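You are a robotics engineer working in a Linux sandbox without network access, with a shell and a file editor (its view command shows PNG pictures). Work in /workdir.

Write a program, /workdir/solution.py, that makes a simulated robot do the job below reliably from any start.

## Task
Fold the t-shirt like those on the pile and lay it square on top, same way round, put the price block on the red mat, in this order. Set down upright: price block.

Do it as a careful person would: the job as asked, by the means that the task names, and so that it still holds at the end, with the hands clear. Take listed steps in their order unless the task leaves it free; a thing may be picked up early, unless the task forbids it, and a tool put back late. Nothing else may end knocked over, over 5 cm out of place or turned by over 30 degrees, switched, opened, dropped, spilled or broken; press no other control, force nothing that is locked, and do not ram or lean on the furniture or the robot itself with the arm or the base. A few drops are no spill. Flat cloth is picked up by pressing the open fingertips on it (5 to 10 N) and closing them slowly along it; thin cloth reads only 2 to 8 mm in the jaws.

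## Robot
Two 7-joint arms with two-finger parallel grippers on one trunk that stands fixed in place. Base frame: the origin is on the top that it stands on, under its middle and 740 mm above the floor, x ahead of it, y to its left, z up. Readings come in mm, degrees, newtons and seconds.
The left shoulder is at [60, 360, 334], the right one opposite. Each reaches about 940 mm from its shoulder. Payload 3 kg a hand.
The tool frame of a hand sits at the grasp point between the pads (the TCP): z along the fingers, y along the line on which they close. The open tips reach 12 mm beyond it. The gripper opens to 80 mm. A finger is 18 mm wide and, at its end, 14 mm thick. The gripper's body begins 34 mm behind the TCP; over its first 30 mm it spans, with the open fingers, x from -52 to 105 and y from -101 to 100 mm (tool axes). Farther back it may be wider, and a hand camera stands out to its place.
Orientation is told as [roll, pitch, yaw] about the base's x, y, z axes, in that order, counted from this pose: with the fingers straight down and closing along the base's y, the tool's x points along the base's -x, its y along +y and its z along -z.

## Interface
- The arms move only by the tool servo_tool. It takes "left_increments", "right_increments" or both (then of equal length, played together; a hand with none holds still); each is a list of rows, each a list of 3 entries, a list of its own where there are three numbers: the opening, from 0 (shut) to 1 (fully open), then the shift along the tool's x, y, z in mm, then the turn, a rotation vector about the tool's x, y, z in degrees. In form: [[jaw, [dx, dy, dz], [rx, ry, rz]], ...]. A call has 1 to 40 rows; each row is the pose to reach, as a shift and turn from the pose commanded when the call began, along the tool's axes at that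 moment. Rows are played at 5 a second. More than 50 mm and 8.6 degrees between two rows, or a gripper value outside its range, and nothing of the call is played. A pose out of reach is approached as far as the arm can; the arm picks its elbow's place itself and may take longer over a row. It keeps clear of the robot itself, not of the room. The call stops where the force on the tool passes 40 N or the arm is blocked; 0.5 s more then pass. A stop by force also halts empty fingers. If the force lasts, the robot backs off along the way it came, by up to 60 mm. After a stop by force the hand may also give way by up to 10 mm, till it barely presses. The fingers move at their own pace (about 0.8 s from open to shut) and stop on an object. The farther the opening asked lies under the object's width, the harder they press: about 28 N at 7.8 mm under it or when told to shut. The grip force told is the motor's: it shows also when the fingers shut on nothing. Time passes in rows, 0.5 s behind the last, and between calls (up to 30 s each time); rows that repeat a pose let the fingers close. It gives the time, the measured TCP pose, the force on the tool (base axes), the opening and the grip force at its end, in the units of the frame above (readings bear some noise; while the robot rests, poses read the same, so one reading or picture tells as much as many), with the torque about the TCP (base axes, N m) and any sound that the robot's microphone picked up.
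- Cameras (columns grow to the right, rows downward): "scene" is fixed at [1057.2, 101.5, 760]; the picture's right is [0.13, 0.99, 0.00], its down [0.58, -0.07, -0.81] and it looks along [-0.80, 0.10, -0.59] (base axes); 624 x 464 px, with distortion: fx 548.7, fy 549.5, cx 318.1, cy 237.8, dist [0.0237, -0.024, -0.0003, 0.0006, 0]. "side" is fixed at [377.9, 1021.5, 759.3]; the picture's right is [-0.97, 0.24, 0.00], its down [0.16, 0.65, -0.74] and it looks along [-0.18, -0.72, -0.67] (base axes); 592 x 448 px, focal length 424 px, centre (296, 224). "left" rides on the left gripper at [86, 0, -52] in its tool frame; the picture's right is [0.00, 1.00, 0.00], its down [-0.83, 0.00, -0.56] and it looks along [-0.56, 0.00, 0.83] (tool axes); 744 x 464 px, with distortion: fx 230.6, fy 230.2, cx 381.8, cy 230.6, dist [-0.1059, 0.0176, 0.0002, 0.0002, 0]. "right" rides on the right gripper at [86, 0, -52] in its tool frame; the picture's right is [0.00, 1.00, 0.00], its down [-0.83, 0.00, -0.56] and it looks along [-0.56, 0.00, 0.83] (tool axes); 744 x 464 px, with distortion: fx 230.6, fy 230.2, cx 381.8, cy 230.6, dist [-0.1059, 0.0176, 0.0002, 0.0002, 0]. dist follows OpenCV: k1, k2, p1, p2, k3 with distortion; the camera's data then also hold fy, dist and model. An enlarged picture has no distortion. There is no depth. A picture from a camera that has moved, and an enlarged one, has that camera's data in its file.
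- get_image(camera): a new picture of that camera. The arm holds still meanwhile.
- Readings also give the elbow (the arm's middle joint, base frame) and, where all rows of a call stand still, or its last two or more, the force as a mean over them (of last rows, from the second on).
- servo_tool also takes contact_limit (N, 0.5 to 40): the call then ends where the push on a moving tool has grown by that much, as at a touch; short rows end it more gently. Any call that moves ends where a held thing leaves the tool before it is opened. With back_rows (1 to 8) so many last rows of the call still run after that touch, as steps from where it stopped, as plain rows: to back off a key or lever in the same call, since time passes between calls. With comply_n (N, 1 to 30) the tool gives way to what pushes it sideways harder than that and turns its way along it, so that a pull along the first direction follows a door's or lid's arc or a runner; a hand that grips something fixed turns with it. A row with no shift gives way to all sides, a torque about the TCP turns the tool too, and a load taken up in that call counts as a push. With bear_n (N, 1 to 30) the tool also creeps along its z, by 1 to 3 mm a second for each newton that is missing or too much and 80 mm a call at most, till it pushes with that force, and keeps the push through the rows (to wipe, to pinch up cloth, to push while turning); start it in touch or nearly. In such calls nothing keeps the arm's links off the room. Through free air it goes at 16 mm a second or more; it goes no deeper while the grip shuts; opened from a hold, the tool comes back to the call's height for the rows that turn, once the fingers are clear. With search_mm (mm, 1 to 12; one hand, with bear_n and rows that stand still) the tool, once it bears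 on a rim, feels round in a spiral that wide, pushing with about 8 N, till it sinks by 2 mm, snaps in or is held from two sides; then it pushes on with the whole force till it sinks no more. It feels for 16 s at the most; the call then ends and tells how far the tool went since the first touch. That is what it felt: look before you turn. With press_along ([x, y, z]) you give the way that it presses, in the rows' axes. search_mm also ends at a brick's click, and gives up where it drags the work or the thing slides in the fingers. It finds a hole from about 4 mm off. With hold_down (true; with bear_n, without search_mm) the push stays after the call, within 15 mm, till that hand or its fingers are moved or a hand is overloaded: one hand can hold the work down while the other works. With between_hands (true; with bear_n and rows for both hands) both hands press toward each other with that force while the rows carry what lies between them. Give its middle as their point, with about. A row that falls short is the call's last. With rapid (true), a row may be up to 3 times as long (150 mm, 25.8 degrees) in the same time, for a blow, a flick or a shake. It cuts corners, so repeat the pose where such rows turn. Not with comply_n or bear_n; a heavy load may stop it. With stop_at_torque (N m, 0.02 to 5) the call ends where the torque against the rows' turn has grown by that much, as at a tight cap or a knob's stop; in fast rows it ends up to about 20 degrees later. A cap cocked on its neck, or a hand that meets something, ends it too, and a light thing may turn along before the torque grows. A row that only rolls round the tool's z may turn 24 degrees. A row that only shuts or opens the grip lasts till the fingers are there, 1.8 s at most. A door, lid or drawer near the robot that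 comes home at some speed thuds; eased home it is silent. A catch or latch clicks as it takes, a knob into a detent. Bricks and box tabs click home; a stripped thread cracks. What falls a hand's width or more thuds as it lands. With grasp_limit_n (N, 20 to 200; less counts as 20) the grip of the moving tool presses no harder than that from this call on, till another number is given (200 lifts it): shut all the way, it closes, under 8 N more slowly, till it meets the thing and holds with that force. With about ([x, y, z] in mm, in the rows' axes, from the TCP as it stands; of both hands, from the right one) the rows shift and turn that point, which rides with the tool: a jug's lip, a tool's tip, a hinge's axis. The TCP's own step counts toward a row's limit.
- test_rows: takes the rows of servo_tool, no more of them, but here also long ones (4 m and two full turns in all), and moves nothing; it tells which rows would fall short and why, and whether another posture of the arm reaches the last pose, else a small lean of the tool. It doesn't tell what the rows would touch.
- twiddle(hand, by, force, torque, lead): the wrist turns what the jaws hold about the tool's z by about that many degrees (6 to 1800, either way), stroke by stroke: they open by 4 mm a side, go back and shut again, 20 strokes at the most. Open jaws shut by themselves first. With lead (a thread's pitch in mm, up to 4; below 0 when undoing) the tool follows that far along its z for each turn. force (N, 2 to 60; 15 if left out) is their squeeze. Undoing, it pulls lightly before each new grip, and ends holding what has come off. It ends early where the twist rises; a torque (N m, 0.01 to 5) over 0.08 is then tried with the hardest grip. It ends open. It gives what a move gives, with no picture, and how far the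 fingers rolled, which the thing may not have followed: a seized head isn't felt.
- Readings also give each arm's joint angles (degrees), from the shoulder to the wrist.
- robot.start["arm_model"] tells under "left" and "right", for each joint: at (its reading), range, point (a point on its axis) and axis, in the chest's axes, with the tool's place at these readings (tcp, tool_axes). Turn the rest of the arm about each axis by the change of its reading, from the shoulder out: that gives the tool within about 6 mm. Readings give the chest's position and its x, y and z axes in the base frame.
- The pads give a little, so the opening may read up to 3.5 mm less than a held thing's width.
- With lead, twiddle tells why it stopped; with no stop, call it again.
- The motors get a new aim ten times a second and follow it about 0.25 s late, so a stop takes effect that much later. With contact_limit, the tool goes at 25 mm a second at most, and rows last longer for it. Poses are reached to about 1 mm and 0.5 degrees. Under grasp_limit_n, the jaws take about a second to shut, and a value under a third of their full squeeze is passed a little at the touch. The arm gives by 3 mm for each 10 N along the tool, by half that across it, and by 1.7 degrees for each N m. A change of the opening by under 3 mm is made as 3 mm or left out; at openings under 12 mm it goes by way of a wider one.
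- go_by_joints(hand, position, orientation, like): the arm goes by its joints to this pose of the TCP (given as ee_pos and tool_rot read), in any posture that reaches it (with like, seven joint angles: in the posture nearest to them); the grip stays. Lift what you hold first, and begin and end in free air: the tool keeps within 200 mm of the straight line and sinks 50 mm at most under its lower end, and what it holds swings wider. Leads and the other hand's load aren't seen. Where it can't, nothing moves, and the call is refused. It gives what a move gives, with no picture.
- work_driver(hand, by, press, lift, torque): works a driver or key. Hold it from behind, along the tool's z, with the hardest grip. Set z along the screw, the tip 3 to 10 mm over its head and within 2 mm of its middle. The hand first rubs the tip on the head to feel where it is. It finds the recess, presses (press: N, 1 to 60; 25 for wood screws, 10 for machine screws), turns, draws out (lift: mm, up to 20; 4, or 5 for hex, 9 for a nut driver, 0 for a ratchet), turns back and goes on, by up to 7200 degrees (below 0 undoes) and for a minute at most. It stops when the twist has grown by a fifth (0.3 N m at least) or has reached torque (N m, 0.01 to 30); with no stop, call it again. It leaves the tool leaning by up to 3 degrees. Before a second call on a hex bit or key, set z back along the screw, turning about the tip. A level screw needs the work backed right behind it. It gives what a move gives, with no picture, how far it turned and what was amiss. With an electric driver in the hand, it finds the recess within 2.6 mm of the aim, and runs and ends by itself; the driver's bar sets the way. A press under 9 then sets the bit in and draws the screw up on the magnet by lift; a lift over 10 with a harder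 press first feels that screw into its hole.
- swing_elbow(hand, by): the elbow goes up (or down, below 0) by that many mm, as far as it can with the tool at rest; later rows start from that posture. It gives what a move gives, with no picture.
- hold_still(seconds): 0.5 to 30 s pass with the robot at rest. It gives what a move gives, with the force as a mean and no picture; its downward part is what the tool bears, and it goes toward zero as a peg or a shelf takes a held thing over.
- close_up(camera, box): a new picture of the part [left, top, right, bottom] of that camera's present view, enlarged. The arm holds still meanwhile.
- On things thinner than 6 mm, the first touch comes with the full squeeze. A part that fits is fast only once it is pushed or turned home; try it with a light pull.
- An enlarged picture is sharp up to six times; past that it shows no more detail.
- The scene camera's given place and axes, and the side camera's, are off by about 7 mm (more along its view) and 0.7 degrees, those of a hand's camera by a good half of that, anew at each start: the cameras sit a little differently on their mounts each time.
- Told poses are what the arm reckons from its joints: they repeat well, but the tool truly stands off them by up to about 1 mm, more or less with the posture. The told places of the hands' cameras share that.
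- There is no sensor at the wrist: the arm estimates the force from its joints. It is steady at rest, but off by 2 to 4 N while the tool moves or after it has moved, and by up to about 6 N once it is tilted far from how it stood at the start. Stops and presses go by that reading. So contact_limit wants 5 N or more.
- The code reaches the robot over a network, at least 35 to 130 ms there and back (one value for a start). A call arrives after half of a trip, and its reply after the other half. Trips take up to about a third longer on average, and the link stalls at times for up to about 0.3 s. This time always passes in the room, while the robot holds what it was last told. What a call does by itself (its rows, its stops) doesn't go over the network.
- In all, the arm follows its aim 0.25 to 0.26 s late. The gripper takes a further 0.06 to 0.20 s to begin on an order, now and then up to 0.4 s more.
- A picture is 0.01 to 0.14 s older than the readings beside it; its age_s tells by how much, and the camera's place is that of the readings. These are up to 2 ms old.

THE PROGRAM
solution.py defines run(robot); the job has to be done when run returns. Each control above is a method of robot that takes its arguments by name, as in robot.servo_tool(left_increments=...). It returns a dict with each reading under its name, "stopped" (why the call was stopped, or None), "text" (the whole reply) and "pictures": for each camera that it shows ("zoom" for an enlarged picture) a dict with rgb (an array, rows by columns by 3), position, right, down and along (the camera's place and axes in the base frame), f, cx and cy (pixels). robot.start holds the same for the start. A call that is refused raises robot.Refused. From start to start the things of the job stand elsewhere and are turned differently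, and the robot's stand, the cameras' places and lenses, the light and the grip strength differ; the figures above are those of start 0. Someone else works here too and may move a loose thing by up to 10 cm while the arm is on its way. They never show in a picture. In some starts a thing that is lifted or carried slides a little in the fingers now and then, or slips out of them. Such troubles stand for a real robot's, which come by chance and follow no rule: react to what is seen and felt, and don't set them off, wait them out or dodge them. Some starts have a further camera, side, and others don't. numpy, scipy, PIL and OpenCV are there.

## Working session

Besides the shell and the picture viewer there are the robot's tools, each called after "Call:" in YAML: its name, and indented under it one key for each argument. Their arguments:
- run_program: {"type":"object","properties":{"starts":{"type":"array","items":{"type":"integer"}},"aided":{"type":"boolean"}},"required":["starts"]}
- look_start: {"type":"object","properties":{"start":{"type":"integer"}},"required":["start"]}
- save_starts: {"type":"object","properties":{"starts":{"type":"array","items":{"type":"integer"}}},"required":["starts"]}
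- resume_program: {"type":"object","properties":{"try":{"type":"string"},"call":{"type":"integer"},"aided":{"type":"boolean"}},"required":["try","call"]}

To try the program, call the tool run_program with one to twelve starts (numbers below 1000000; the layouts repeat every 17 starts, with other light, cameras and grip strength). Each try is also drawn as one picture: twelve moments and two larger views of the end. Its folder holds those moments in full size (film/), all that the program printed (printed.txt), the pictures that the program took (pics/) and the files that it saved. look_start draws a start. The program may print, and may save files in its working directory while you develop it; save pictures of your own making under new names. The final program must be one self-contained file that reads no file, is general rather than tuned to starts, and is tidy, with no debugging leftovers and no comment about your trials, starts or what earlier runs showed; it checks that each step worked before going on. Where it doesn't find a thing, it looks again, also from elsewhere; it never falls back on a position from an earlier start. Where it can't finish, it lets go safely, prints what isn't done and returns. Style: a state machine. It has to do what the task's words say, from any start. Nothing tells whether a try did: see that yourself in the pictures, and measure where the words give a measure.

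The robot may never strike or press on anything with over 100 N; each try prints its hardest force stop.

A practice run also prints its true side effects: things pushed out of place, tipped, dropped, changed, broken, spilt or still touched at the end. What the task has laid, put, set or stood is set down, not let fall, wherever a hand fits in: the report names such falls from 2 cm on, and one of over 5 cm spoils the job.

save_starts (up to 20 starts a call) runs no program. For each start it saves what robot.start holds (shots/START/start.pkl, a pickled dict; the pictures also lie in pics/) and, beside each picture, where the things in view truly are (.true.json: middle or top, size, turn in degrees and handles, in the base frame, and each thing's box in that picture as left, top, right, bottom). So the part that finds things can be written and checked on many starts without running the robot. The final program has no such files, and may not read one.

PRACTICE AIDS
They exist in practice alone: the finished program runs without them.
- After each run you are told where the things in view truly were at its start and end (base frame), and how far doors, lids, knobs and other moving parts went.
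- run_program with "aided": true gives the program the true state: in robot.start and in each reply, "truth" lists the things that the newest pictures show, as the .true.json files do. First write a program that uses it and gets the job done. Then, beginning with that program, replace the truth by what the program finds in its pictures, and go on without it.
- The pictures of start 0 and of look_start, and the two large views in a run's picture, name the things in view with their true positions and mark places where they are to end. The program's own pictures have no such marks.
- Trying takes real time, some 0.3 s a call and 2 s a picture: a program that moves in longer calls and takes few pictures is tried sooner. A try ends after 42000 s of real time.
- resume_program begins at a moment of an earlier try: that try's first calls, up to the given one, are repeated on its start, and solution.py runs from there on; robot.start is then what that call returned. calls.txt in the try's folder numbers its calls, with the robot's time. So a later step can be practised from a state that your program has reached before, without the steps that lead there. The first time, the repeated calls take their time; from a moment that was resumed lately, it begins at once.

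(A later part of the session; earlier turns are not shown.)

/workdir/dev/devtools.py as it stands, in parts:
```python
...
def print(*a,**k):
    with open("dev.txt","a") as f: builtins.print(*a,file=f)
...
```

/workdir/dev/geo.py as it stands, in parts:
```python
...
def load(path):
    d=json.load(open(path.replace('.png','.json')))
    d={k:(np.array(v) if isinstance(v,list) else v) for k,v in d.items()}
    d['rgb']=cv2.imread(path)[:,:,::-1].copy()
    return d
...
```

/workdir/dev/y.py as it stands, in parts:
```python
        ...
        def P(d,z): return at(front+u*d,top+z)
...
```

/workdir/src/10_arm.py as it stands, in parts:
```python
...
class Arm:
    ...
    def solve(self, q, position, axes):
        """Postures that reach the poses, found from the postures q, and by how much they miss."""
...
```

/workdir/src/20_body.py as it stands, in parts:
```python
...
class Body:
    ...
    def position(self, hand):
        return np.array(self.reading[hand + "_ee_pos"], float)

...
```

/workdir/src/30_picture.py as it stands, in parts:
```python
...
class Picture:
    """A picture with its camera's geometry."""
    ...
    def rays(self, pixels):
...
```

View /tmp/s.png

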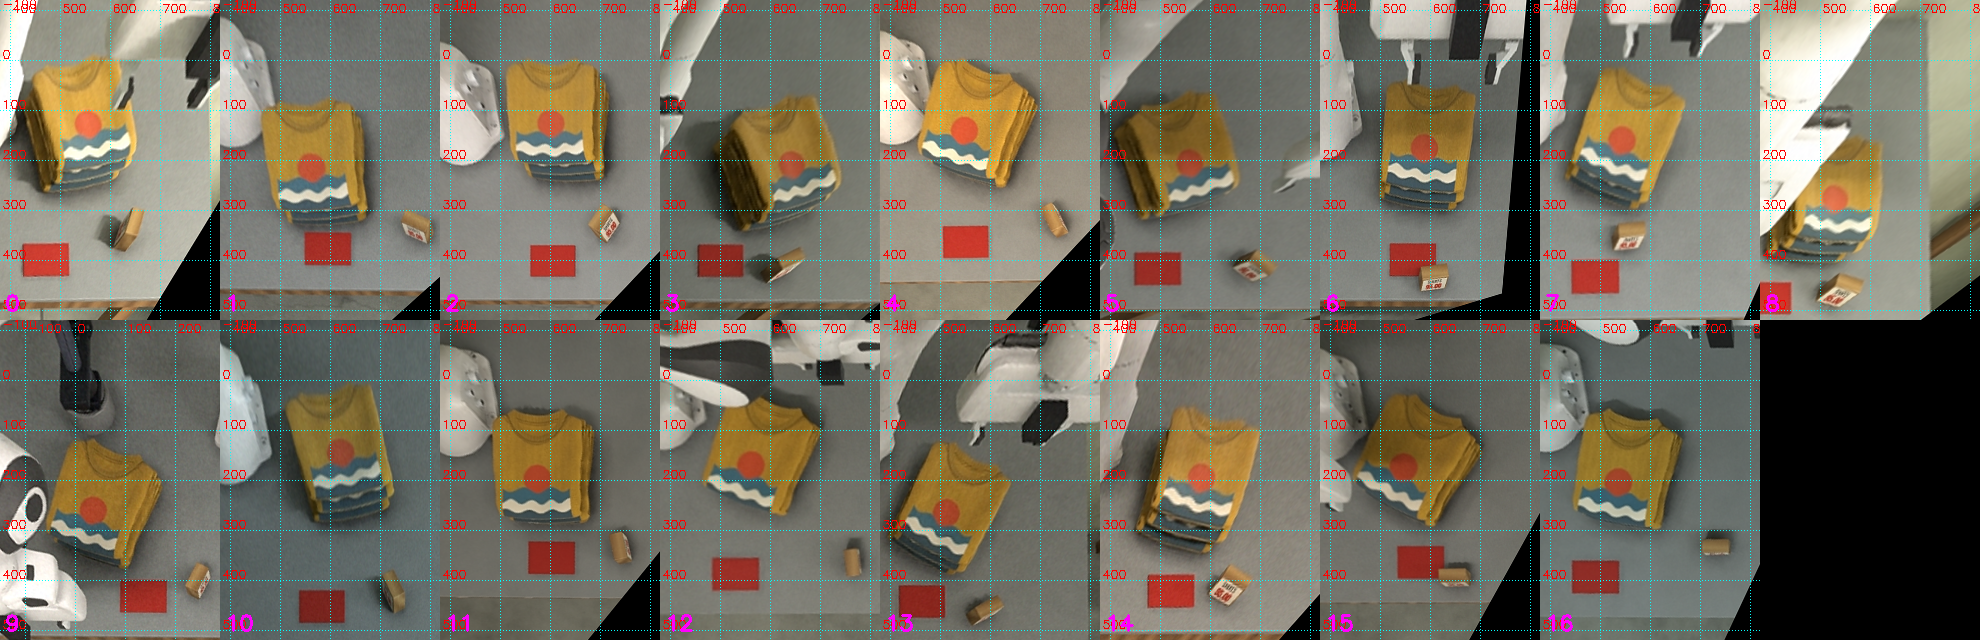

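```bash
cd /workdir/dev; python3 - <<'E'
from lib import *
for n in range(17):
    s=pickle.load(open(f'../shots/{n}/start.pkl','rb'))
    A=np.zeros((3,3)); B=np.zeros(3); k=0
    for c,d in s['pictures'].items():
        p=Picture(d); hsv=cv2.cvtColor(p.rgb,cv2.COLOR_RGB2HSV).astype(int)
        m=(((hsv[...,0]<11)|(hsv[...,0]>172))&(hsv[...,1]>130)&(hsv[...,2]>60)).astype(np.uint8)
        m=cv2.morphologyEx(m,cv2.MORPH_OPEN,np.ones((3,3)))
        N,lab,st,ce=cv2.connectedComponentsWithStats(m)
        best=None
        for i in range(1,N):
            if st[i,4]<30: continue
            ring=cv2.dilate((lab==i).astype(np.uint8),np.ones((9,9)))>cv2.dilate((lab==i).astype(np.uint8),np.ones((5,5)))
            y=((hsv[...,0]>14)&(hsv[...,0]<32)&(hsv[...,1]>130))[ring].mean()
            r=p.rays([ce[i]])[0]; P=p.position+r*(62-p.position[2])/r[2]
            if y>0.5 and (P[1]>480 or n==9): best=(r,P)
        if best:
            r=best[0]; M=np.eye(3)-np.outer(r,r); A+=M; B+=M@p.position; k+=1; print(n,c,best[1].round(),end=' | ')
    print(np.linalg.solve(A,B).round() if k>1 else '')
E
grep -il "pile" ../runs/*/printed.txt ../shots/0/pics/*.json ../start0/pics/*.json | head
```

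```text
0 scene [128. 555.  62.] | 0 side [126. 570.  62.] | [120. 562.  53.]
1 scene [215. 563.  62.] | 1 left [218. 565.  62.] | 1 side [231. 564.  62.] | [222. 566.  62.]
2 scene [126. 601.  62.] | 2 left [ 90. 602.  62.] | [ 99. 586.  36.]
3 scene [210. 642.  62.] | 3 left [197. 654.  62.] | 3 side [203. 657.  62.] | [197. 654.  54.]
4 scene [141. 549.  62.] | 4 left [134. 552.  62.] | 4 side [161. 539.  62.] | [140. 547.  53.]
5 scene [206. 558.  62.] | 
6 scene [176. 588.  62.] | 6 side [163. 582.  62.] | [166. 585.  58.]
7 scene [160. 543.  62.] | 7 side [179. 545.  62.] | [171. 543.  64.]
8 scene [277. 529.  62.] | 8 side [253. 548.  62.] | [254. 547.  52.]
9 scene [260.  36.  62.] | 
10 scene [144. 620.  62.] | 10 left [136. 622.  62.] | 10 side [151. 596.  62.] | [134. 616.  51.]
11 scene [197. 574.  62.] | 11 left [192. 571.  62.] | 11 side [201. 557.  62.] | [194. 565.  53.]
12 scene [170. 561.  62.] | 12 left [169. 571.  62.] | 12 side [175. 566.  62.] | [171. 565.  59.]
13 scene [266. 512.  62.] | 13 left [245. 536.  62.] | 13 side [265. 551.  62.] | [242. 541.  35.]
14 scene [195. 582.  62.] | 14 side [174. 577.  62.] | [182. 582.  61.]
15 scene [174. 547.  62.] | 15 side [182. 564.  62.] | [190. 561.  79.]
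16 scene [204. 536.  62.] | 16 left [196. 539.  62.] | 16 side [214. 533.  62.] | [202. 535.  55.]
```

Call:
look_start:
  start: 8

```text
clock: 0.0
left_ee_pos: [456.6, 523.9, 348.3]
left_tool_rot: [0.0, 0.0, -0.1]
left_contact_force: [0.0, 0.0, 0.0]
left_ft_torque: [0.0, 0.0, 0.0]
left_finger_gap: 80.0
left_grip_force: 0.1
left_joint angles: [-21.2, -21.3, -1.1, 138.7, -0.5, 62.7, -22.1]
left_elbow: [24.0, 347.9, 658.1]
right_ee_pos: [621.4, 7.1, 280.0]
right_tool_rot: [0.0, -0.1, 0.0]
right_contact_force: [0.0, 0.0, 0.0]
right_ft_torque: [0.0, 0.0, 0.0]
right_finger_gap: 80.0
right_grip_force: 0.0
right_joint angles: [29.1, 24.0, 4.8, 93.3, -2.3, 62.8, 34.6]
right_elbow: [235.0, -254.9, 589.1]
chest position: [0.2, -0.2, 334.0]
chest axes: [[1.0, -0.0002, 0.0], [0.0002, 1.0, 0.0], [0.0, 0.0, 1.0]]
pictures: runs/014_start8/pics/000_scene.png, runs/014_start8/pics/000_right.png, runs/014_start8/pics/000_left.png, runs/014_start8/pics/000_side.png
```

View /workdir/runs/014_start8/pics/000_side.png

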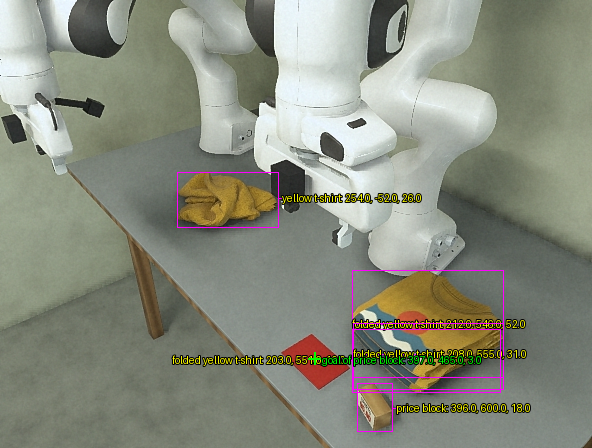

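```bash
cd /workdir; cat runs/011_start0/printed.txt | tail -20; ls runs/011_start0 runs/014_start8; python3 - <<'E'
import json,glob,pickle
seen=set()
for f in sorted(glob.glob('/workdir/shots/*/pics/*.true.json')):
    for t in json.load(open(f))['things']:
        k=t['name']
        if k not in('yellow t-shirt','price block','red mat'): print(f,t)
E
```

```text
pick 30.91565774177147 {'right': np.int64(0)}
  #10 servo t=16.1 (+2.2, real 31) R [154, -14, 16] [0, 0, 137] F[1, -1, 5] gap 7.0/20.3 
  truth [[322, -65, 436], [438, -105, 276], [387, -158, 273], [368, -99, 678]] [334, -107, 481] 698 0.11
spin 110
  truth [[338, -131, 431], [355, -5, 271], [416, -46, 267], [364, -79, 677]] [375, -110, 475] 697 0.11
  #22 servo t=35.7 (+2.1, real 21) L [417, -46, 278] [0, -80, -120] F[-1, -3, 3] gap 3.7/27.9 
  truth [[406, -187, 171], [381, 101, 123], [396, 199, 427], [394, -179, 427]] [389, 0, 309] 450 0.17
lay -101.57403169166884 {'left': np.int64(1), 'right': np.int64(1)}
  truth [[363, -182, 2], [425, 109, 5], [241, 156, 2], [239, -145, 29]] [282, 3, 6] 59 0.4
hem 19.62769098073673 {'left': np.int64(3), 'right': np.int64(3)}
  #35 servo t=65.5 (+2.6, real 21) L [397, 92, 15] [0, 0, -102] F[0, -1, 8] gap 2.6/28.0 R [345, -154, 15] [0, 0, 78] F[1, 0, 7] gap 1.9/28.2 
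  truth [[524, -145, 420], [515, 149, 434], [481, 157, 110], [481, -176, 131]] [469, -15, 50] 448 0.23
  truth [[121, -154, 16], [101, 129, 10], [352, 223, 8], [368, -155, 16]] [444, -13, -1] 28 0.82
plan 35 {'right': [[0.0, 0.0, -178.0], [0.0, 0.0, -178.0]], 'left': [[0.0, 0.0, 2.0], [0.0, 0.0, 2.0]]}
  #49 servo t=97.2 (+2.0, real 13) L [416, 159, 14] [0, 0, 2] F[-2, 1, 10] gap 0.0/21.7 R [142, 124, 14] [0, 0, -178] F[1, 0, 6] gap 2.6/27.9 
  truth [[117, -145, 16], [129, 63, 43], [300, 206, 9], [370, -147, 15]] [442, 0, 4] 50 0.72
plan 35 {'left': [[0.0, 0.0, -178.0], [0.0, 0.0, -178.0]], 'right': [[0.0, 0.0, -178.0], [0.0, 0.0, -178.0]]}
  #60 servo t=119.9 (+2.0, real 14) L [151, -146, 15] [0, 0, -178] F[0, -1, 6] gap 3.3/27.7 R [427, -164, 12] [0, 0, -178] F[-2, -1, 8] gap 0.0/21.7 
  truth [[78, -55, 9], [120, 94, 32], [300, 206, 9], [347, -133, 16]] [440, -4, 4] 51 0.63
  truth [[75, -57, 10], [120, 95, 32], [300, 206, 9], [347, -133, 16]] [440, -4, 4] 51 0.64
runs/011_start0:
calls.txt
film
film.png
log.pkl
pics
printed.txt
solution.py

runs/014_start8:
pics
/workdir/shots/1/pics/000_left.true.json {'name': 'folded yellow t-shirt', 'centre': [192.0, 558.0, 52.0], 'size': [189.0, 229.0, 21.0], 'yaw': 96.0, 'tilt': 0, 'foot_top_z': [42.0, 62.0], 'box': [160, 173, 310, 299]}
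/workdir/shots/1/pics/000_left.true.json {'name': 'folded yellow t-shirt', 'centre': [185.0, 559.0, 31.0], 'size': [189.0, 229.0, 21.0], 'yaw': 97.0, 'tilt': 0, 'foot_top_z': [18.0, 43.0], 'box': [183, 167, 316, 283]}
/workdir/shots/1/pics/000_left.true.json {'name': 'folded yellow t-shirt', 'centre': [180.0, 554.0, 10.0], 'size': [189.0, 229.0, 21.0], 'yaw': 94.0, 'tilt': 0, 'foot_top_z': [-2.0, 22.0], 'box': [178, 160, 312, 265]}
/workdir/shots/1/pics/000_right.true.json {'name': 'folded yellow t-shirt', 'centre': [192.0, 558.0, 52.0], 'size': [189.0, 229.0, 21.0], 'yaw': 96.0, 'tilt': 0, 'foot_top_z': [42.0, 62.0]}
/workdir/shots/1/pics/000_right.true.json {'name': 'folded yellow t-shirt', 'centre': [185.0, 559.0, 31.0], 'size': [189.0, 229.0, 21.0], 'yaw': 97.0, 'tilt': 0, 'foot_top_z': [18.0, 43.0]}
/workdir/shots/1/pics/000_right.true.json {'name': 'folded yellow t-shirt', 'centre': [180.0, 554.0, 10.0], 'size': [189.0, 229.0, 21.0], 'yaw': 94.0, 'tilt': 0, 'foot_top_z': [-2.0, 22.0]}
/workdir/shots/1/pics/000_scene.true.json {'name': 'folded yellow t-shirt', 'centre': [192.0, 558.0, 52.0], 'size': [189.0, 229.0, 21.0], 'yaw': 96.0, 'tilt': 0, 'foot_top_z': [42.0, 62.0], 'box': [344, 259, 466, 348]}
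/workdir/shots/1/pics/000_scene.true.json {'name': 'folded yellow t-shirt', 'centre': [185.0, 559.0, 31.0], 'size': [189.0, 229.0, 21.0], 'yaw': 97.0, 'tilt': 0, 'foot_top_z': [18.0, 43.0], 'box': [346, 298, 466, 358]}
/workdir/shots/1/pics/000_scene.true.json {'name': 'folded yellow t-shirt', 'centre': [180.0, 554.0, 10.0], 'size': [189.0, 229.0, 21.0], 'yaw': 94.0, 'tilt': 0, 'foot_top_z': [-2.0, 22.0], 'box': [344, 307, 464, 362]}
/workdir/shots/1/pics/000_side.true.json {'name': 'folded yellow t-shirt', 'centre': [192.0, 558.0, 52.0], 'size': [189.0, 229.0, 21.0], 'yaw': 96.0, 'tilt': 0, 'foot_top_z': [42.0, 62.0], 'box': [383, 205, 460, 261]}
/workdir/shots/1/pics/000_side.true.json {'name': 'folded yellow t-shirt', 'centre': [185.0, 559.0, 31.0], 'size': [189.0, 229.0, 21.0], 'yaw': 97.0, 'tilt': 0, 'foot_top_z': [18.0, 43.0], 'box': [402, 240, 460, 267]}
/workdir/shots/1/pics/000_side.true.json {'name': 'folded yellow t-shirt', 'centre': [180.0, 554.0, 10.0], 'size': [189.0, 229.0, 21.0], 'yaw': 94.0, 'tilt': 0, 'foot_top_z': [-2.0, 22.0], 'box': [397, 248, 456, 274]}
/workdir/shots/10/pics/000_left.true.json {'name': 'folded yellow t-shirt', 'centre': [105.0, 610.0, 52.0], 'size': [189.0, 229.0, 21.0], 'yaw': 103.0, 'tilt': 0, 'foot_top_z': [42.0, 62.0], 'box': [109, -15, 350, 197]}
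/workdir/shots/10/pics/000_left.true.json {'name': 'folded yellow t-shirt', 'centre': [98.0, 612.0, 31.0], 'size': [189.0, 229.0, 21.0], 'yaw': 104.0, 'tilt': 0, 'foot_top_z': [18.0, 43.0], 'box': [291, -15, 358, 160]}
/workdir/shots/10/pics/000_left.true.json {'name': 'folded yellow t-shirt', 'centre': [94.0, 603.0, 10.0], 'size': [189.0, 229.0, 21.0], 'yaw': 102.0, 'tilt': 0, 'foot_top_z': [-2.0, 22.0]}
/workdir/shots/10/pics/000_right.true.json {'name': 'folded yellow t-shirt', 'centre': [105.0, 610.0, 52.0], 'size': [189.0, 229.0, 21.0], 'yaw': 103.0, 'tilt': 0, 'foot_top_z': [42.0, 62.0]}
/workdir/shots/10/pics/000_right.true.json {'name': 'folded yellow t-shirt', 'centre': [98.0, 612.0, 31.0], 'size': [189.0, 229.0, 21.0], 'yaw': 104.0, 'tilt': 0, 'foot_top_z': [18.0, 43.0]}
/workdir/shots/10/pics/000_right.true.json {'name': 'folded yellow t-shirt', 'centre': [94.0, 603.0, 10.0], 'size': [189.0, 229.0, 21.0], 'yaw': 102.0, 'tilt': 0, 'foot_top_z': [-2.0, 22.0]}
/workdir/shots/10/pics/000_scene.true.json {'name': 'folded yellow t-shirt', 'centre': [105.0, 610.0, 52.0], 'size': [189.0, 229.0, 21.0], 'yaw': 103.0, 'tilt': 0, 'foot_top_z': [42.0, 62.0], 'box': [435, 241, 519, 308]}
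/workdir/shots/10/pics/000_scene.true.json {'name': 'folded yellow t-shirt', 'centre': [98.0, 612.0, 31.0], 'size': [189.0, 229.0, 21.0], 'yaw': 104.0, 'tilt': 0, 'foot_top_z': [18.0, 43.0], 'box': [437, 276, 521, 316]}
/workdir/shots/10/pics/000_scene.true.json {'name': 'folded yellow t-shirt', 'centre': [94.0, 603.0, 10.0], 'size': [189.0, 229.0, 21.0], 'yaw': 102.0, 'tilt': 0, 'foot_top_z': [-2.0, 22.0], 'box': [432, 257, 514, 322]}
/workdir/shots/10/pics/000_side.true.json {'name': 'folded yellow t-shirt', 'centre': [105.0, 610.0, 52.0], 'size': [189.0, 229.0, 21.0], 'yaw': 103.0, 'tilt': 0, 'foot_top_z': [42.0, 62.0], 'box': [359, 187, 448, 234]}
/workdir/shots/10/pics/000_side.true.json {'name': 'folded yellow t-shirt', 'centre': [98.0, 612.0, 31.0], 'size': [189.0, 229.0, 21.0], 'yaw': 104.0, 'tilt': 0, 'foot_top_z': [18.0, 43.0], 'box': [369, 215, 448, 240]}
/workdir/shots/10/pics/000_side.true.json {'name': 'folded yellow t-shirt', 'centre': [94.0, 603.0, 10.0], 'size': [189.0, 229.0, 21.0], 'yaw': 102.0, 'tilt': 0, 'foot_top_z': [-2.0, 22.0], 'box': [368, 221, 444, 246]}
/workdir/shots/1000/pics/000_left.true.json {'name': 'folded yellow t-shirt', 'centre': [149.0, 591.0, 52.0], 'size': [189.0, 229.0, 21.0], 'yaw': 75.0, 'tilt': 0, 'foot_top_z': [42.0, 62.0], 'box': [382, -15, 574, 118]}
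/workdir/shots/1000/pics/000_left.true.json {'name': 'folded yellow t-shirt', 'centre': [148.0, 603.0, 31.0], 'size': [189.0, 229.0, 21.0], 'yaw': 76.0, 'tilt': 0, 'foot_top_z': [18.0, 43.0], 'box': [389, 78, 474, 109]}
/workdir/shots/1000/pics/000_left.true.json {'name': 'folded yellow t-shirt', 'centre': [142.0, 597.0, 10.0], 'size': [189.0, 229.0, 21.0], 'yaw': 73.0, 'tilt': 0, 'foot_top_z': [-2.0, 22.0], 'box': [381, -6, 396, 67]}
/workdir/shots/1000/pics/000_right.true.json {'name': 'folded yellow t-shirt', 'centre': [149.0, 591.0, 52.0], 'size': [189.0, 229.0, 21.0], 'yaw': 75.0, 'tilt': 0, 'foot_top_z': [42.0, 62.0]}
/workdir/shots/1000/pics/000_right.true.json {'name': 'folded yellow t-shirt', 'centre': [148.0, 603.0, 31.0], 'size': [189.0, 229.0, 21.0], 'yaw': 76.0, 'tilt': 0, 'foot_top_z': [18.0, 43.0]}
/workdir/shots/1000/pics/000_right.true.json {'name': 'folded yellow t-shirt', 'centre': [142.0, 597.0, 10.0], 'size': [189.0, 229.0, 21.0], 'yaw': 73.0, 'tilt': 0, 'foot_top_z': [-2.0, 22.0]}
/workdir/shots/1000/pics/000_scene.true.json {'name': 'folded yellow t-shirt', 'centre': [149.0, 591.0, 52.0], 'size': [189.0, 229.0, 21.0], 'yaw': 75.0, 'tilt': 0, 'foot_top_z': [42.0, 62.0], 'box': [409, 199, 503, 250]}
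/workdir/shots/1000/pics/000_scene.true.json {'name': 'folded yellow t-shirt', 'centre': [148.0, 603.0, 31.0], 'size': [189.0, 229.0, 21.0], 'yaw': 76.0, 'tilt': 0, 'foot_top_z': [18.0, 43.0], 'box': [409, 212, 504, 258]}
/workdir/shots/1000/pics/000_scene.true.json {'name': 'folded yellow t-shirt', 'centre': [142.0, 597.0, 10.0], 'size': [189.0, 229.0, 21.0], 'yaw': 73.0, 'tilt': 0, 'foot_top_z': [-2.0, 22.0], 'box': [407, 216, 498, 263]}
/workdir/shots/1000/pics/000_side.true.json {'name': 'folded yellow t-shirt', 'centre': [149.0, 591.0, 52.0], 'size': [189.0, 229.0, 21.0], 'yaw': 75.0, 'tilt': 0, 'foot_top_z': [42.0, 62.0], 'box': [390, 232, 496, 308]}
/workdir/shots/1000/pics/000_side.true.json {'name': 'folded yellow t-shirt', 'centre': [148.0, 603.0, 31.0], 'size': [189.0, 229.0, 21.0], 'yaw': 76.0, 'tilt': 0, 'foot_top_z': [18.0, 43.0], 'box': [392, 261, 496, 318]}
/workdir/shots/1000/pics/000_side.true.json {'name': 'folded yellow t-shirt', 'centre': [142.0, 597.0, 10.0], 'size': [189.0, 229.0, 21.0], 'yaw': 73.0, 'tilt': 0, 'foot_top_z': [-2.0, 22.0], 'box': [388, 284, 472, 323]}
/workdir/shots/11/pics/000_left.true.json {'name': 'folded yellow t-shirt', 'centre': [168.0, 563.0, 52.0], 'size': [189.0, 229.0, 21.0], 'yaw': 90.0, 'tilt': 0, 'foot_top_z': [42.0, 62.0], 'box': [183, 145, 315, 264]}
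/workdir/shots/11/pics/000_left.true.json {'name': 'folded yellow t-shirt', 'centre': [162.0, 569.0, 31.0], 'size': [189.0, 229.0, 21.0], 'yaw': 92.0, 'tilt': 0, 'foot_top_z': [18.0, 43.0], 'box': [207, 142, 321, 255]}
/workdir/shots/11/pics/000_left.true.json {'name': 'folded yellow t-shirt', 'centre': [159.0, 564.0, 10.0], 'size': [189.0, 229.0, 21.0], 'yaw': 89.0, 'tilt': 0, 'foot_top_z': [-2.0, 22.0], 'box': [204, 137, 311, 195]}
/workdir/shots/11/pics/000_right.true.json {'name': 'folded yellow t-shirt', 'centre': [168.0, 563.0, 52.0], 'size': [189.0, 229.0, 21.0], 'yaw': 90.0, 'tilt': 0, 'foot_top_z': [42.0, 62.0]}
/workdir/shots/11/pics/000_right.true.json {'name': 'folded yellow t-shirt', 'centre': [162.0, 569.0, 31.0], 'size': [189.0, 229.0, 21.0], 'yaw': 92.0, 'tilt': 0, 'foot_top_z': [18.0, 43.0]}
/workdir/shots/11/pics/000_right.true.json {'name': 'folded yellow t-shirt', 'centre': [159.0, 564.0, 10.0], 'size': [189.0, 229.0, 21.0], 'yaw': 89.0, 'tilt': 0, 'foot_top_z': [-2.0, 22.0]}
/workdir/shots/11/pics/000_scene.true.json {'name': 'folded yellow t-shirt', 'centre': [168.0, 563.0, 52.0], 'size': [189.0, 229.0, 21.0], 'yaw': 90.0, 'tilt': 0, 'foot_top_z': [42.0, 62.0], 'box': [280, 273, 399, 373]}
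/workdir/shots/11/pics/000_scene.true.json {'name': 'folded yellow t-shirt', 'centre': [162.0, 569.0, 31.0], 'size': [189.0, 229.0, 21.0], 'yaw': 92.0, 'tilt': 0, 'foot_top_z': [18.0, 43.0], 'box': [282, 327, 400, 380]}
/workdir/shots/11/pics/000_scene.true.json {'name': 'folded yellow t-shirt', 'centre': [159.0, 564.0, 10.0], 'size': [189.0, 229.0, 21.0], 'yaw': 89.0, 'tilt': 0, 'foot_top_z': [-2.0, 22.0], 'box': [293, 333, 398, 381]}
/workdir/shots/11/pics/000_side.true.json {'name': 'folded yellow t-shirt', 'centre': [168.0, 563.0, 52.0], 'size': [189.0, 229.0, 21.0], 'yaw': 90.0, 'tilt': 0, 'foot_top_z': [42.0, 62.0], 'box': [366, 206, 454, 275]}
/workdir/shots/11/pics/000_side.true.json {'name': 'folded yellow t-shirt', 'centre': [162.0, 569.0, 31.0], 'size': [189.0, 229.0, 21.0], 'yaw': 92.0, 'tilt': 0, 'foot_top_z': [18.0, 43.0], 'box': [367, 219, 455, 282]}
/workdir/shots/11/pics/000_side.true.json {'name': 'folded yellow t-shirt', 'centre': [159.0, 564.0, 10.0], 'size': [189.0, 229.0, 21.0], 'yaw': 89.0, 'tilt': 0, 'foot_top_z': [-2.0, 22.0], 'box': [365, 221, 449, 287]}
/workdir/shots/12/pics/000_left.true.json {'name': 'folded yellow t-shirt', 'centre': [145.0, 580.0, 52.0], 'size': [189.0, 229.0, 21.0], 'yaw': 69.0, 'tilt': 0, 'foot_top_z': [42.0, 62.0], 'box': [188, 121, 324, 268]}
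/workdir/shots/12/pics/000_left.true.json {'name': 'folded yellow t-shirt', 'centre': [145.0, 587.0, 31.0], 'size': [189.0, 229.0, 21.0], 'yaw': 70.0, 'tilt': 0, 'foot_top_z': [18.0, 43.0], 'box': [224, 121, 330, 261]}
/workdir/shots/12/pics/000_left.true.json {'name': 'folded yellow t-shirt', 'centre': [138.0, 582.0, 10.0], 'size': [189.0, 229.0, 21.0], 'yaw': 67.0, 'tilt': 0, 'foot_top_z': [-2.0, 22.0], 'box': [208, 113, 331, 171]}
/workdir/shots/12/pics/000_right.true.json {'name': 'folded yellow t-shirt', 'centre': [145.0, 580.0, 52.0], 'size': [189.0, 229.0, 21.0], 'yaw': 69.0, 'tilt': 0, 'foot_top_z': [42.0, 62.0]}
/workdir/shots/12/pics/000_right.true.json {'name': 'folded yellow t-shirt', 'centre': [145.0, 587.0, 31.0], 'size': [189.0, 229.0, 21.0], 'yaw': 70.0, 'tilt': 0, 'foot_top_z': [18.0, 43.0]}
/workdir/shots/12/pics/000_right.true.json {'name': 'folded yellow t-shirt', 'centre': [138.0, 582.0, 10.0], 'size': [189.0, 229.0, 21.0], 'yaw': 67.0, 'tilt': 0, 'foot_top_z': [-2.0, 22.0]}
/workdir/shots/12/pics/000_scene.true.json {'name': 'folded yellow t-shirt', 'centre': [145.0, 580.0, 52.0], 'size': [189.0, 229.0, 21.0], 'yaw': 69.0, 'tilt': 0, 'foot_top_z': [42.0, 62.0], 'box': [335, 288, 419, 366]}
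/workdir/shots/12/pics/000_scene.true.json {'name': 'folded yellow t-shirt', 'centre': [145.0, 587.0, 31.0], 'size': [189.0, 229.0, 21.0], 'yaw': 70.0, 'tilt': 0, 'foot_top_z': [18.0, 43.0], 'box': [335, 308, 417, 370]}
/workdir/shots/12/pics/000_scene.true.json {'name': 'folded yellow t-shirt', 'centre': [138.0, 582.0, 10.0], 'size': [189.0, 229.0, 21.0], 'yaw': 67.0, 'tilt': 0, 'foot_top_z': [-2.0, 22.0], 'box': [381, 320, 420, 371]}
/workdir/shots/12/pics/000_side.true.json {'name': 'folded yellow t-shirt', 'centre': [145.0, 580.0, 52.0], 'size': [189.0, 229.0, 21.0], 'yaw': 69.0, 'tilt': 0, 'foot_top_z': [42.0, 62.0], 'box': [363, 194, 435, 255]}
/workdir/shots/12/pics/000_side.true.json {'name': 'folded yellow t-shirt', 'centre': [145.0, 587.0, 31.0], 'size': [189.0, 229.0, 21.0], 'yaw': 70.0, 'tilt': 0, 'foot_top_z': [18.0, 43.0], 'box': [374, 230, 437, 260]}
/workdir/shots/12/pics/000_side.true.json {'name': 'folded yellow t-shirt', 'centre': [138.0, 582.0, 10.0], 'size': [189.0, 229.0, 21.0], 'yaw': 67.0, 'tilt': 0, 'foot_top_z': [-2.0, 22.0], 'box': [362, 207, 431, 263]}
/workdir/shots/13/pics/000_left.true.json {'name': 'folded yellow t-shirt', 'centre': [214.0, 557.0, 52.0], 'size': [189.0, 229.0, 21.0], 'yaw': 62.0, 'tilt': 0, 'foot_top_z': [42.0, 62.0], 'box': [349, -15, 552, 161]}
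/workdir/shots/13/pics/000_left.true.json {'name': 'folded yellow t-shirt', 'centre': [216.0, 560.0, 31.0], 'size': [189.0, 229.0, 21.0], 'yaw': 63.0, 'tilt': 0, 'foot_top_z': [18.0, 43.0]}
< truncated lines 94-217 >
...ilt': 0, 'foot_top_z': [-2.0, 22.0]}
/workdir/shots/5/pics/000_scene.true.json {'name': 'folded yellow t-shirt', 'centre': [177.0, 574.0, 52.0], 'size': [189.0, 229.0, 21.0], 'yaw': 108.0, 'tilt': 0, 'foot_top_z': [42.0, 62.0], 'box': [364, 174, 459, 238]}
/workdir/shots/5/pics/000_scene.true.json {'name': 'folded yellow t-shirt', 'centre': [171.0, 579.0, 31.0], 'size': [189.0, 229.0, 21.0], 'yaw': 109.0, 'tilt': 0, 'foot_top_z': [18.0, 43.0], 'box': [365, 206, 459, 242]}
/workdir/shots/5/pics/000_scene.true.json {'name': 'folded yellow t-shirt', 'centre': [167.0, 570.0, 10.0], 'size': [189.0, 229.0, 21.0], 'yaw': 106.0, 'tilt': 0, 'foot_top_z': [-2.0, 22.0], 'box': [361, 209, 446, 249]}
/workdir/shots/5/pics/000_side.true.json {'name': 'folded yellow t-shirt', 'centre': [177.0, 574.0, 52.0], 'size': [189.0, 229.0, 21.0], 'yaw': 108.0, 'tilt': 0, 'foot_top_z': [42.0, 62.0], 'box': [368, 236, 451, 286]}
/workdir/shots/5/pics/000_side.true.json {'name': 'folded yellow t-shirt', 'centre': [171.0, 579.0, 31.0], 'size': [189.0, 229.0, 21.0], 'yaw': 109.0, 'tilt': 0, 'foot_top_z': [18.0, 43.0], 'box': [368, 252, 452, 292]}
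/workdir/shots/5/pics/000_side.true.json {'name': 'folded yellow t-shirt', 'centre': [167.0, 570.0, 10.0], 'size': [189.0, 229.0, 21.0], 'yaw': 106.0, 'tilt': 0, 'foot_top_z': [-2.0, 22.0], 'box': [359, 234, 445, 295]}
/workdir/shots/5003/pics/000_left.true.json {'name': 'folded yellow t-shirt', 'centre': [177.0, 574.0, 52.0], 'size': [189.0, 229.0, 21.0], 'yaw': 108.0, 'tilt': 0, 'foot_top_z': [42.0, 62.0], 'box': [365, -15, 521, 57]}
/workdir/shots/5003/pics/000_left.true.json {'name': 'folded yellow t-shirt', 'centre': [171.0, 579.0, 31.0], 'size': [189.0, 229.0, 21.0], 'yaw': 109.0, 'tilt': 0, 'foot_top_z': [18.0, 43.0], 'box': [392, 9, 512, 58]}
/workdir/shots/5003/pics/000_left.true.json {'name': 'folded yellow t-shirt', 'centre': [167.0, 570.0, 10.0], 'size': [189.0, 229.0, 21.0], 'yaw': 106.0, 'tilt': 0, 'foot_top_z': [-2.0, 22.0], 'box': [362, -15, 387, 50]}
/workdir/shots/5003/pics/000_right.true.json {'name': 'folded yellow t-shirt', 'centre': [177.0, 574.0, 52.0], 'size': [189.0, 229.0, 21.0], 'yaw': 108.0, 'tilt': 0, 'foot_top_z': [42.0, 62.0]}
/workdir/shots/5003/pics/000_right.true.json {'name': 'folded yellow t-shirt', 'centre': [171.0, 579.0, 31.0], 'size': [189.0, 229.0, 21.0], 'yaw': 109.0, 'tilt': 0, 'foot_top_z': [18.0, 43.0]}
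/workdir/shots/5003/pics/000_right.true.json {'name': 'folded yellow t-shirt', 'centre': [167.0, 570.0, 10.0], 'size': [189.0, 229.0, 21.0], 'yaw': 106.0, 'tilt': 0, 'foot_top_z': [-2.0, 22.0]}
/workdir/shots/5003/pics/000_scene.true.json {'name': 'folded yellow t-shirt', 'centre': [177.0, 574.0, 52.0], 'size': [189.0, 229.0, 21.0], 'yaw': 108.0, 'tilt': 0, 'foot_top_z': [42.0, 62.0], 'box': [398, 262, 497, 333]}
/workdir/shots/5003/pics/000_scene.true.json {'name': 'folded yellow t-shirt', 'centre': [171.0, 579.0, 31.0], 'size': [189.0, 229.0, 21.0], 'yaw': 109.0, 'tilt': 0, 'foot_top_z': [18.0, 43.0], 'box': [400, 287, 497, 342]}
/workdir/shots/5003/pics/000_scene.true.json {'name': 'folded yellow t-shirt', 'centre': [167.0, 570.0, 10.0], 'size': [189.0, 229.0, 21.0], 'yaw': 106.0, 'tilt': 0, 'foot_top_z': [-2.0, 22.0], 'box': [396, 314, 475, 347]}
/workdir/shots/5003/pics/000_side.true.json {'name': 'folded yellow t-shirt', 'centre': [177.0, 574.0, 52.0], 'size': [189.0, 229.0, 21.0], 'yaw': 108.0, 'tilt': 0, 'foot_top_z': [42.0, 62.0], 'box': [353, 202, 449, 251]}
/workdir/shots/5003/pics/000_side.true.json {'name': 'folded yellow t-shirt', 'centre': [171.0, 579.0, 31.0], 'size': [189.0, 229.0, 21.0], 'yaw': 109.0, 'tilt': 0, 'foot_top_z': [18.0, 43.0], 'box': [354, 224, 449, 258]}
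/workdir/shots/5003/pics/000_side.true.json {'name': 'folded yellow t-shirt', 'centre': [167.0, 570.0, 10.0], 'size': [189.0, 229.0, 21.0], 'yaw': 106.0, 'tilt': 0, 'foot_top_z': [-2.0, 22.0], 'box': [351, 229, 445, 264]}
/workdir/shots/6/pics/000_left.true.json {'name': 'folded yellow t-shirt', 'centre': [130.0, 586.0, 52.0], 'size': [189.0, 229.0, 21.0], 'yaw': 83.0, 'tilt': 0, 'foot_top_z': [42.0, 62.0], 'box': [319, -14, 463, 21]}
/workdir/shots/6/pics/000_left.true.json {'name': 'folded yellow t-shirt', 'centre': [128.0, 598.0, 31.0], 'size': [189.0, 229.0, 21.0], 'yaw': 84.0, 'tilt': 0, 'foot_top_z': [18.0, 43.0], 'box': [329, -14, 465, 25]}
/workdir/shots/6/pics/000_right.true.json {'name': 'folded yellow t-shirt', 'centre': [130.0, 586.0, 52.0], 'size': [189.0, 229.0, 21.0], 'yaw': 83.0, 'tilt': 0, 'foot_top_z': [42.0, 62.0]}
/workdir/shots/6/pics/000_right.true.json {'name': 'folded yellow t-shirt', 'centre': [128.0, 598.0, 31.0], 'size': [189.0, 229.0, 21.0], 'yaw': 84.0, 'tilt': 0, 'foot_top_z': [18.0, 43.0]}
/workdir/shots/6/pics/000_scene.true.json {'name': 'folded yellow t-shirt', 'centre': [130.0, 586.0, 52.0], 'size': [189.0, 229.0, 21.0], 'yaw': 83.0, 'tilt': 0, 'foot_top_z': [42.0, 62.0], 'box': [460, 239, 574, 338]}
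/workdir/shots/6/pics/000_scene.true.json {'name': 'folded yellow t-shirt', 'centre': [128.0, 598.0, 31.0], 'size': [189.0, 229.0, 21.0], 'yaw': 84.0, 'tilt': 0, 'foot_top_z': [18.0, 43.0], 'box': [462, 275, 574, 347]}
/workdir/shots/6/pics/000_side.true.json {'name': 'folded yellow t-shirt', 'centre': [130.0, 586.0, 52.0], 'size': [189.0, 229.0, 21.0], 'yaw': 83.0, 'tilt': 0, 'foot_top_z': [42.0, 62.0], 'box': [325, 320, 449, 417]}
/workdir/shots/6/pics/000_side.true.json {'name': 'folded yellow t-shirt', 'centre': [128.0, 598.0, 31.0], 'size': [189.0, 229.0, 21.0], 'yaw': 84.0, 'tilt': 0, 'foot_top_z': [18.0, 43.0], 'box': [324, 336, 447, 424]}
/workdir/shots/7/pics/000_left.true.json {'name': 'folded yellow t-shirt', 'centre': [136.0, 565.0, 52.0], 'size': [189.0, 229.0, 21.0], 'yaw': 68.0, 'tilt': 0, 'foot_top_z': [42.0, 62.0], 'box': [359, -15, 541, 98]}
/workdir/shots/7/pics/000_left.true.json {'name': 'folded yellow t-shirt', 'centre': [137.0, 572.0, 31.0], 'size': [189.0, 229.0, 21.0], 'yaw': 69.0, 'tilt': 0, 'foot_top_z': [18.0, 43.0], 'box': [367, 34, 508, 96]}
/workdir/shots/7/pics/000_left.true.json {'name': 'folded yellow t-shirt', 'centre': [130.0, 566.0, 10.0], 'size': [189.0, 229.0, 21.0], 'yaw': 66.0, 'tilt': 0, 'foot_top_z': [-2.0, 22.0]}
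/workdir/shots/7/pics/000_right.true.json {'name': 'folded yellow t-shirt', 'centre': [136.0, 565.0, 52.0], 'size': [189.0, 229.0, 21.0], 'yaw': 68.0, 'tilt': 0, 'foot_top_z': [42.0, 62.0]}
/workdir/shots/7/pics/000_right.true.json {'name': 'folded yellow t-shirt', 'centre': [137.0, 572.0, 31.0], 'size': [189.0, 229.0, 21.0], 'yaw': 69.0, 'tilt': 0, 'foot_top_z': [18.0, 43.0]}
/workdir/shots/7/pics/000_right.true.json {'name': 'folded yellow t-shirt', 'centre': [130.0, 566.0, 10.0], 'size': [189.0, 229.0, 21.0], 'yaw': 66.0, 'tilt': 0, 'foot_top_z': [-2.0, 22.0]}
/workdir/shots/7/pics/000_scene.true.json {'name': 'folded yellow t-shirt', 'centre': [136.0, 565.0, 52.0], 'size': [189.0, 229.0, 21.0], 'yaw': 68.0, 'tilt': 0, 'foot_top_z': [42.0, 62.0], 'box': [424, 193, 505, 262]}
/workdir/shots/7/pics/000_scene.true.json {'name': 'folded yellow t-shirt', 'centre': [137.0, 572.0, 31.0], 'size': [189.0, 229.0, 21.0], 'yaw': 69.0, 'tilt': 0, 'foot_top_z': [18.0, 43.0], 'box': [426, 216, 505, 269]}
/workdir/shots/7/pics/000_scene.true.json {'name': 'folded yellow t-shirt', 'centre': [130.0, 566.0, 10.0], 'size': [189.0, 229.0, 21.0], 'yaw': 66.0, 'tilt': 0, 'foot_top_z': [-2.0, 22.0], 'box': [422, 226, 491, 273]}
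/workdir/shots/7/pics/000_side.true.json {'name': 'folded yellow t-shirt', 'centre': [136.0, 565.0, 52.0], 'size': [189.0, 229.0, 21.0], 'yaw': 68.0, 'tilt': 0, 'foot_top_z': [42.0, 62.0], 'box': [405, 255, 541, 362]}
/workdir/shots/7/pics/000_side.true.json {'name': 'folded yellow t-shirt', 'centre': [137.0, 572.0, 31.0], 'size': [189.0, 229.0, 21.0], 'yaw': 69.0, 'tilt': 0, 'foot_top_z': [18.0, 43.0], 'box': [406, 305, 540, 371]}
/workdir/shots/7/pics/000_side.true.json {'name': 'folded yellow t-shirt', 'centre': [130.0, 566.0, 10.0], 'size': [189.0, 229.0, 21.0], 'yaw': 66.0, 'tilt': 0, 'foot_top_z': [-2.0, 22.0], 'box': [404, 305, 535, 371]}
/workdir/shots/8/pics/000_left.true.json {'name': 'folded yellow t-shirt', 'centre': [212.0, 546.0, 52.0], 'size': [189.0, 229.0, 21.0], 'yaw': 87.0, 'tilt': 0, 'foot_top_z': [42.0, 62.0], 'box': [319, -14, 477, 50]}
/workdir/shots/8/pics/000_left.true.json {'name': 'folded yellow t-shirt', 'centre': [208.0, 555.0, 31.0], 'size': [189.0, 229.0, 21.0], 'yaw': 88.0, 'tilt': 0, 'foot_top_z': [18.0, 43.0], 'box': [337, -14, 477, 52]}
/workdir/shots/8/pics/000_left.true.json {'name': 'folded yellow t-shirt', 'centre': [203.0, 551.0, 10.0], 'size': [189.0, 229.0, 21.0], 'yaw': 85.0, 'tilt': 0, 'foot_top_z': [-2.0, 22.0]}
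/workdir/shots/8/pics/000_right.true.json {'name': 'folded yellow t-shirt', 'centre': [212.0, 546.0, 52.0], 'size': [189.0, 229.0, 21.0], 'yaw': 87.0, 'tilt': 0, 'foot_top_z': [42.0, 62.0]}
/workdir/shots/8/pics/000_right.true.json {'name': 'folded yellow t-shirt', 'centre': [208.0, 555.0, 31.0], 'size': [189.0, 229.0, 21.0], 'yaw': 88.0, 'tilt': 0, 'foot_top_z': [18.0, 43.0]}
/workdir/shots/8/pics/000_right.true.json {'name': 'folded yellow t-shirt', 'centre': [203.0, 551.0, 10.0], 'size': [189.0, 229.0, 21.0], 'yaw': 85.0, 'tilt': 0, 'foot_top_z': [-2.0, 22.0]}
/workdir/shots/8/pics/000_scene.true.json {'name': 'folded yellow t-shirt', 'centre': [212.0, 546.0, 52.0], 'size': [189.0, 229.0, 21.0], 'yaw': 87.0, 'tilt': 0, 'foot_top_z': [42.0, 62.0], 'box': [449, 220, 527, 273]}
/workdir/shots/8/pics/000_scene.true.json {'name': 'folded yellow t-shirt', 'centre': [208.0, 555.0, 31.0], 'size': [189.0, 229.0, 21.0], 'yaw': 88.0, 'tilt': 0, 'foot_top_z': [18.0, 43.0], 'box': [451, 260, 528, 282]}
/workdir/shots/8/pics/000_scene.true.json {'name': 'folded yellow t-shirt', 'centre': [203.0, 551.0, 10.0], 'size': [189.0, 229.0, 21.0], 'yaw': 85.0, 'tilt': 0, 'foot_top_z': [-2.0, 22.0], 'box': [449, 267, 523, 288]}
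/workdir/shots/8/pics/000_side.true.json {'name': 'folded yellow t-shirt', 'centre': [212.0, 546.0, 52.0], 'size': [189.0, 229.0, 21.0], 'yaw': 87.0, 'tilt': 0, 'foot_top_z': [42.0, 62.0], 'box': [352, 270, 503, 377]}
/workdir/shots/8/pics/000_side.true.json {'name': 'folded yellow t-shirt', 'centre': [208.0, 555.0, 31.0], 'size': [189.0, 229.0, 21.0], 'yaw': 88.0, 'tilt': 0, 'foot_top_z': [18.0, 43.0], 'box': [353, 323, 503, 389]}
/workdir/shots/8/pics/000_side.true.json {'name': 'folded yellow t-shirt', 'centre': [203.0, 551.0, 10.0], 'size': [189.0, 229.0, 21.0], 'yaw': 85.0, 'tilt': 0, 'foot_top_z': [-2.0, 22.0], 'box': [352, 329, 500, 392]}
/workdir/shots/9/pics/000_left.true.json {'name': 'folded yellow t-shirt', 'centre': [219.0, 36.0, 52.0], 'size': [189.0, 229.0, 21.0], 'yaw': 71.0, 'tilt': 0, 'foot_top_z': [42.0, 62.0]}
/workdir/shots/9/pics/000_left.true.json {'name': 'folded yellow t-shirt', 'centre': [219.0, 45.0, 31.0], 'size': [189.0, 229.0, 21.0], 'yaw': 72.0, 'tilt': 0, 'foot_top_z': [18.0, 43.0]}
/workdir/shots/9/pics/000_right.true.json {'name': 'folded yellow t-shirt', 'centre': [219.0, 36.0, 52.0], 'size': [189.0, 229.0, 21.0], 'yaw': 71.0, 'tilt': 0, 'foot_top_z': [42.0, 62.0], 'box': [774, -29, 801, 12]}
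/workdir/shots/9/pics/000_right.true.json {'name': 'folded yellow t-shirt', 'centre': [219.0, 45.0, 31.0], 'size': [189.0, 229.0, 21.0], 'yaw': 72.0, 'tilt': 0, 'foot_top_z': [18.0, 43.0], 'box': [732, -29, 801, 52]}
/workdir/shots/9/pics/000_scene.true.json {'name': 'folded yellow t-shirt', 'centre': [219.0, 36.0, 52.0], 'size': [189.0, 229.0, 21.0], 'yaw': 71.0, 'tilt': 0, 'foot_top_z': [42.0, 62.0], 'box': [323, 244, 442, 338]}
/workdir/shots/9/pics/000_scene.true.json {'name': 'folded yellow t-shirt', 'centre': [219.0, 45.0, 31.0], 'size': [189.0, 229.0, 21.0], 'yaw': 72.0, 'tilt': 0, 'foot_top_z': [18.0, 43.0], 'box': [324, 292, 442, 347]}
/workdir/shots/9/pics/000_side.true.json {'name': 'folded yellow t-shirt', 'centre': [219.0, 36.0, 52.0], 'size': [189.0, 229.0, 21.0], 'yaw': 71.0, 'tilt': 0, 'foot_top_z': [42.0, 62.0], 'box': [278, 263, 338, 339]}
/workdir/shots/9/pics/000_side.true.json {'name': 'folded yellow t-shirt', 'centre': [219.0, 45.0, 31.0], 'size': [189.0, 229.0, 21.0], 'yaw': 72.0, 'tilt': 0, 'foot_top_z': [18.0, 43.0], 'box': [277, 303, 341, 345]}
/workdir/shots/999999/pics/000_left.true.json {'name': 'folded yellow t-shirt', 'centre': [212.0, 546.0, 52.0], 'size': [189.0, 229.0, 21.0], 'yaw': 87.0, 'tilt': 0, 'foot_top_z': [42.0, 62.0], 'box': [328, -14, 490, 71]}
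/workdir/shots/999999/pics/000_left.true.json {'name': 'folded yellow t-shirt', 'centre': [208.0, 555.0, 31.0], 'size': [189.0, 229.0, 21.0], 'yaw': 88.0, 'tilt': 0, 'foot_top_z': [18.0, 43.0], 'box': [348, -9, 488, 73]}
/workdir/shots/999999/pics/000_left.true.json {'name': 'folded yellow t-shirt', 'centre': [203.0, 551.0, 10.0], 'size': [189.0, 229.0, 21.0], 'yaw': 85.0, 'tilt': 0, 'foot_top_z': [-2.0, 22.0]}
/workdir/shots/999999/pics/000_right.true.json {'name': 'folded yellow t-shirt', 'centre': [212.0, 546.0, 52.0], 'size': [189.0, 229.0, 21.0], 'yaw': 87.0, 'tilt': 0, 'foot_top_z': [42.0, 62.0]}
/workdir/shots/999999/pics/000_right.true.json {'name': 'folded yellow t-shirt', 'centre': [208.0, 555.0, 31.0], 'size': [189.0, 229.0, 21.0], 'yaw': 88.0, 'tilt': 0, 'foot_top_z': [18.0, 43.0]}
/workdir/shots/999999/pics/000_right.true.json {'name': 'folded yellow t-shirt', 'centre': [203.0, 551.0, 10.0], 'size': [189.0, 229.0, 21.0], 'yaw': 85.0, 'tilt': 0, 'foot_top_z': [-2.0, 22.0]}
/workdir/shots/999999/pics/000_scene.true.json {'name': 'folded yellow t-shirt', 'centre': [212.0, 546.0, 52.0], 'size': [189.0, 229.0, 21.0], 'yaw': 87.0, 'tilt': 0, 'foot_top_z': [42.0, 62.0], 'box': [426, 271, 573, 381]}
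/workdir/shots/999999/pics/000_scene.true.json {'name': 'folded yellow t-shirt', 'centre': [208.0, 555.0, 31.0], 'size': [189.0, 229.0, 21.0], 'yaw': 88.0, 'tilt': 0, 'foot_top_z': [18.0, 43.0], 'box': [428, 318, 572, 393]}
/workdir/shots/999999/pics/000_scene.true.json {'name': 'folded yellow t-shirt', 'centre': [203.0, 551.0, 10.0], 'size': [189.0, 229.0, 21.0], 'yaw': 85.0, 'tilt': 0, 'foot_top_z': [-2.0, 22.0], 'box': [423, 332, 568, 399]}
/workdir/shots/999999/pics/000_side.true.json {'name': 'folded yellow t-shirt', 'centre': [212.0, 546.0, 52.0], 'size': [189.0, 229.0, 21.0], 'yaw': 87.0, 'tilt': 0, 'foot_top_z': [42.0, 62.0], 'box': [247, 319, 414, 448]}
/workdir/shots/999999/pics/000_side.true.json {'name': 'folded yellow t-shirt', 'centre': [208.0, 555.0, 31.0], 'size': [189.0, 229.0, 21.0], 'yaw': 88.0, 'tilt': 0, 'foot_top_z': [18.0, 43.0], 'box': [246, 382, 411, 448]}
/workdir/shots/999999/pics/000_side.true.json {'name': 'folded yellow t-shirt', 'centre': [203.0, 551.0, 10.0], 'size': [189.0, 229.0, 21.0], 'yaw': 85.0, 'tilt': 0, 'foot_top_z': [-2.0, 22.0], 'box': [254, 388, 414, 448]}
```

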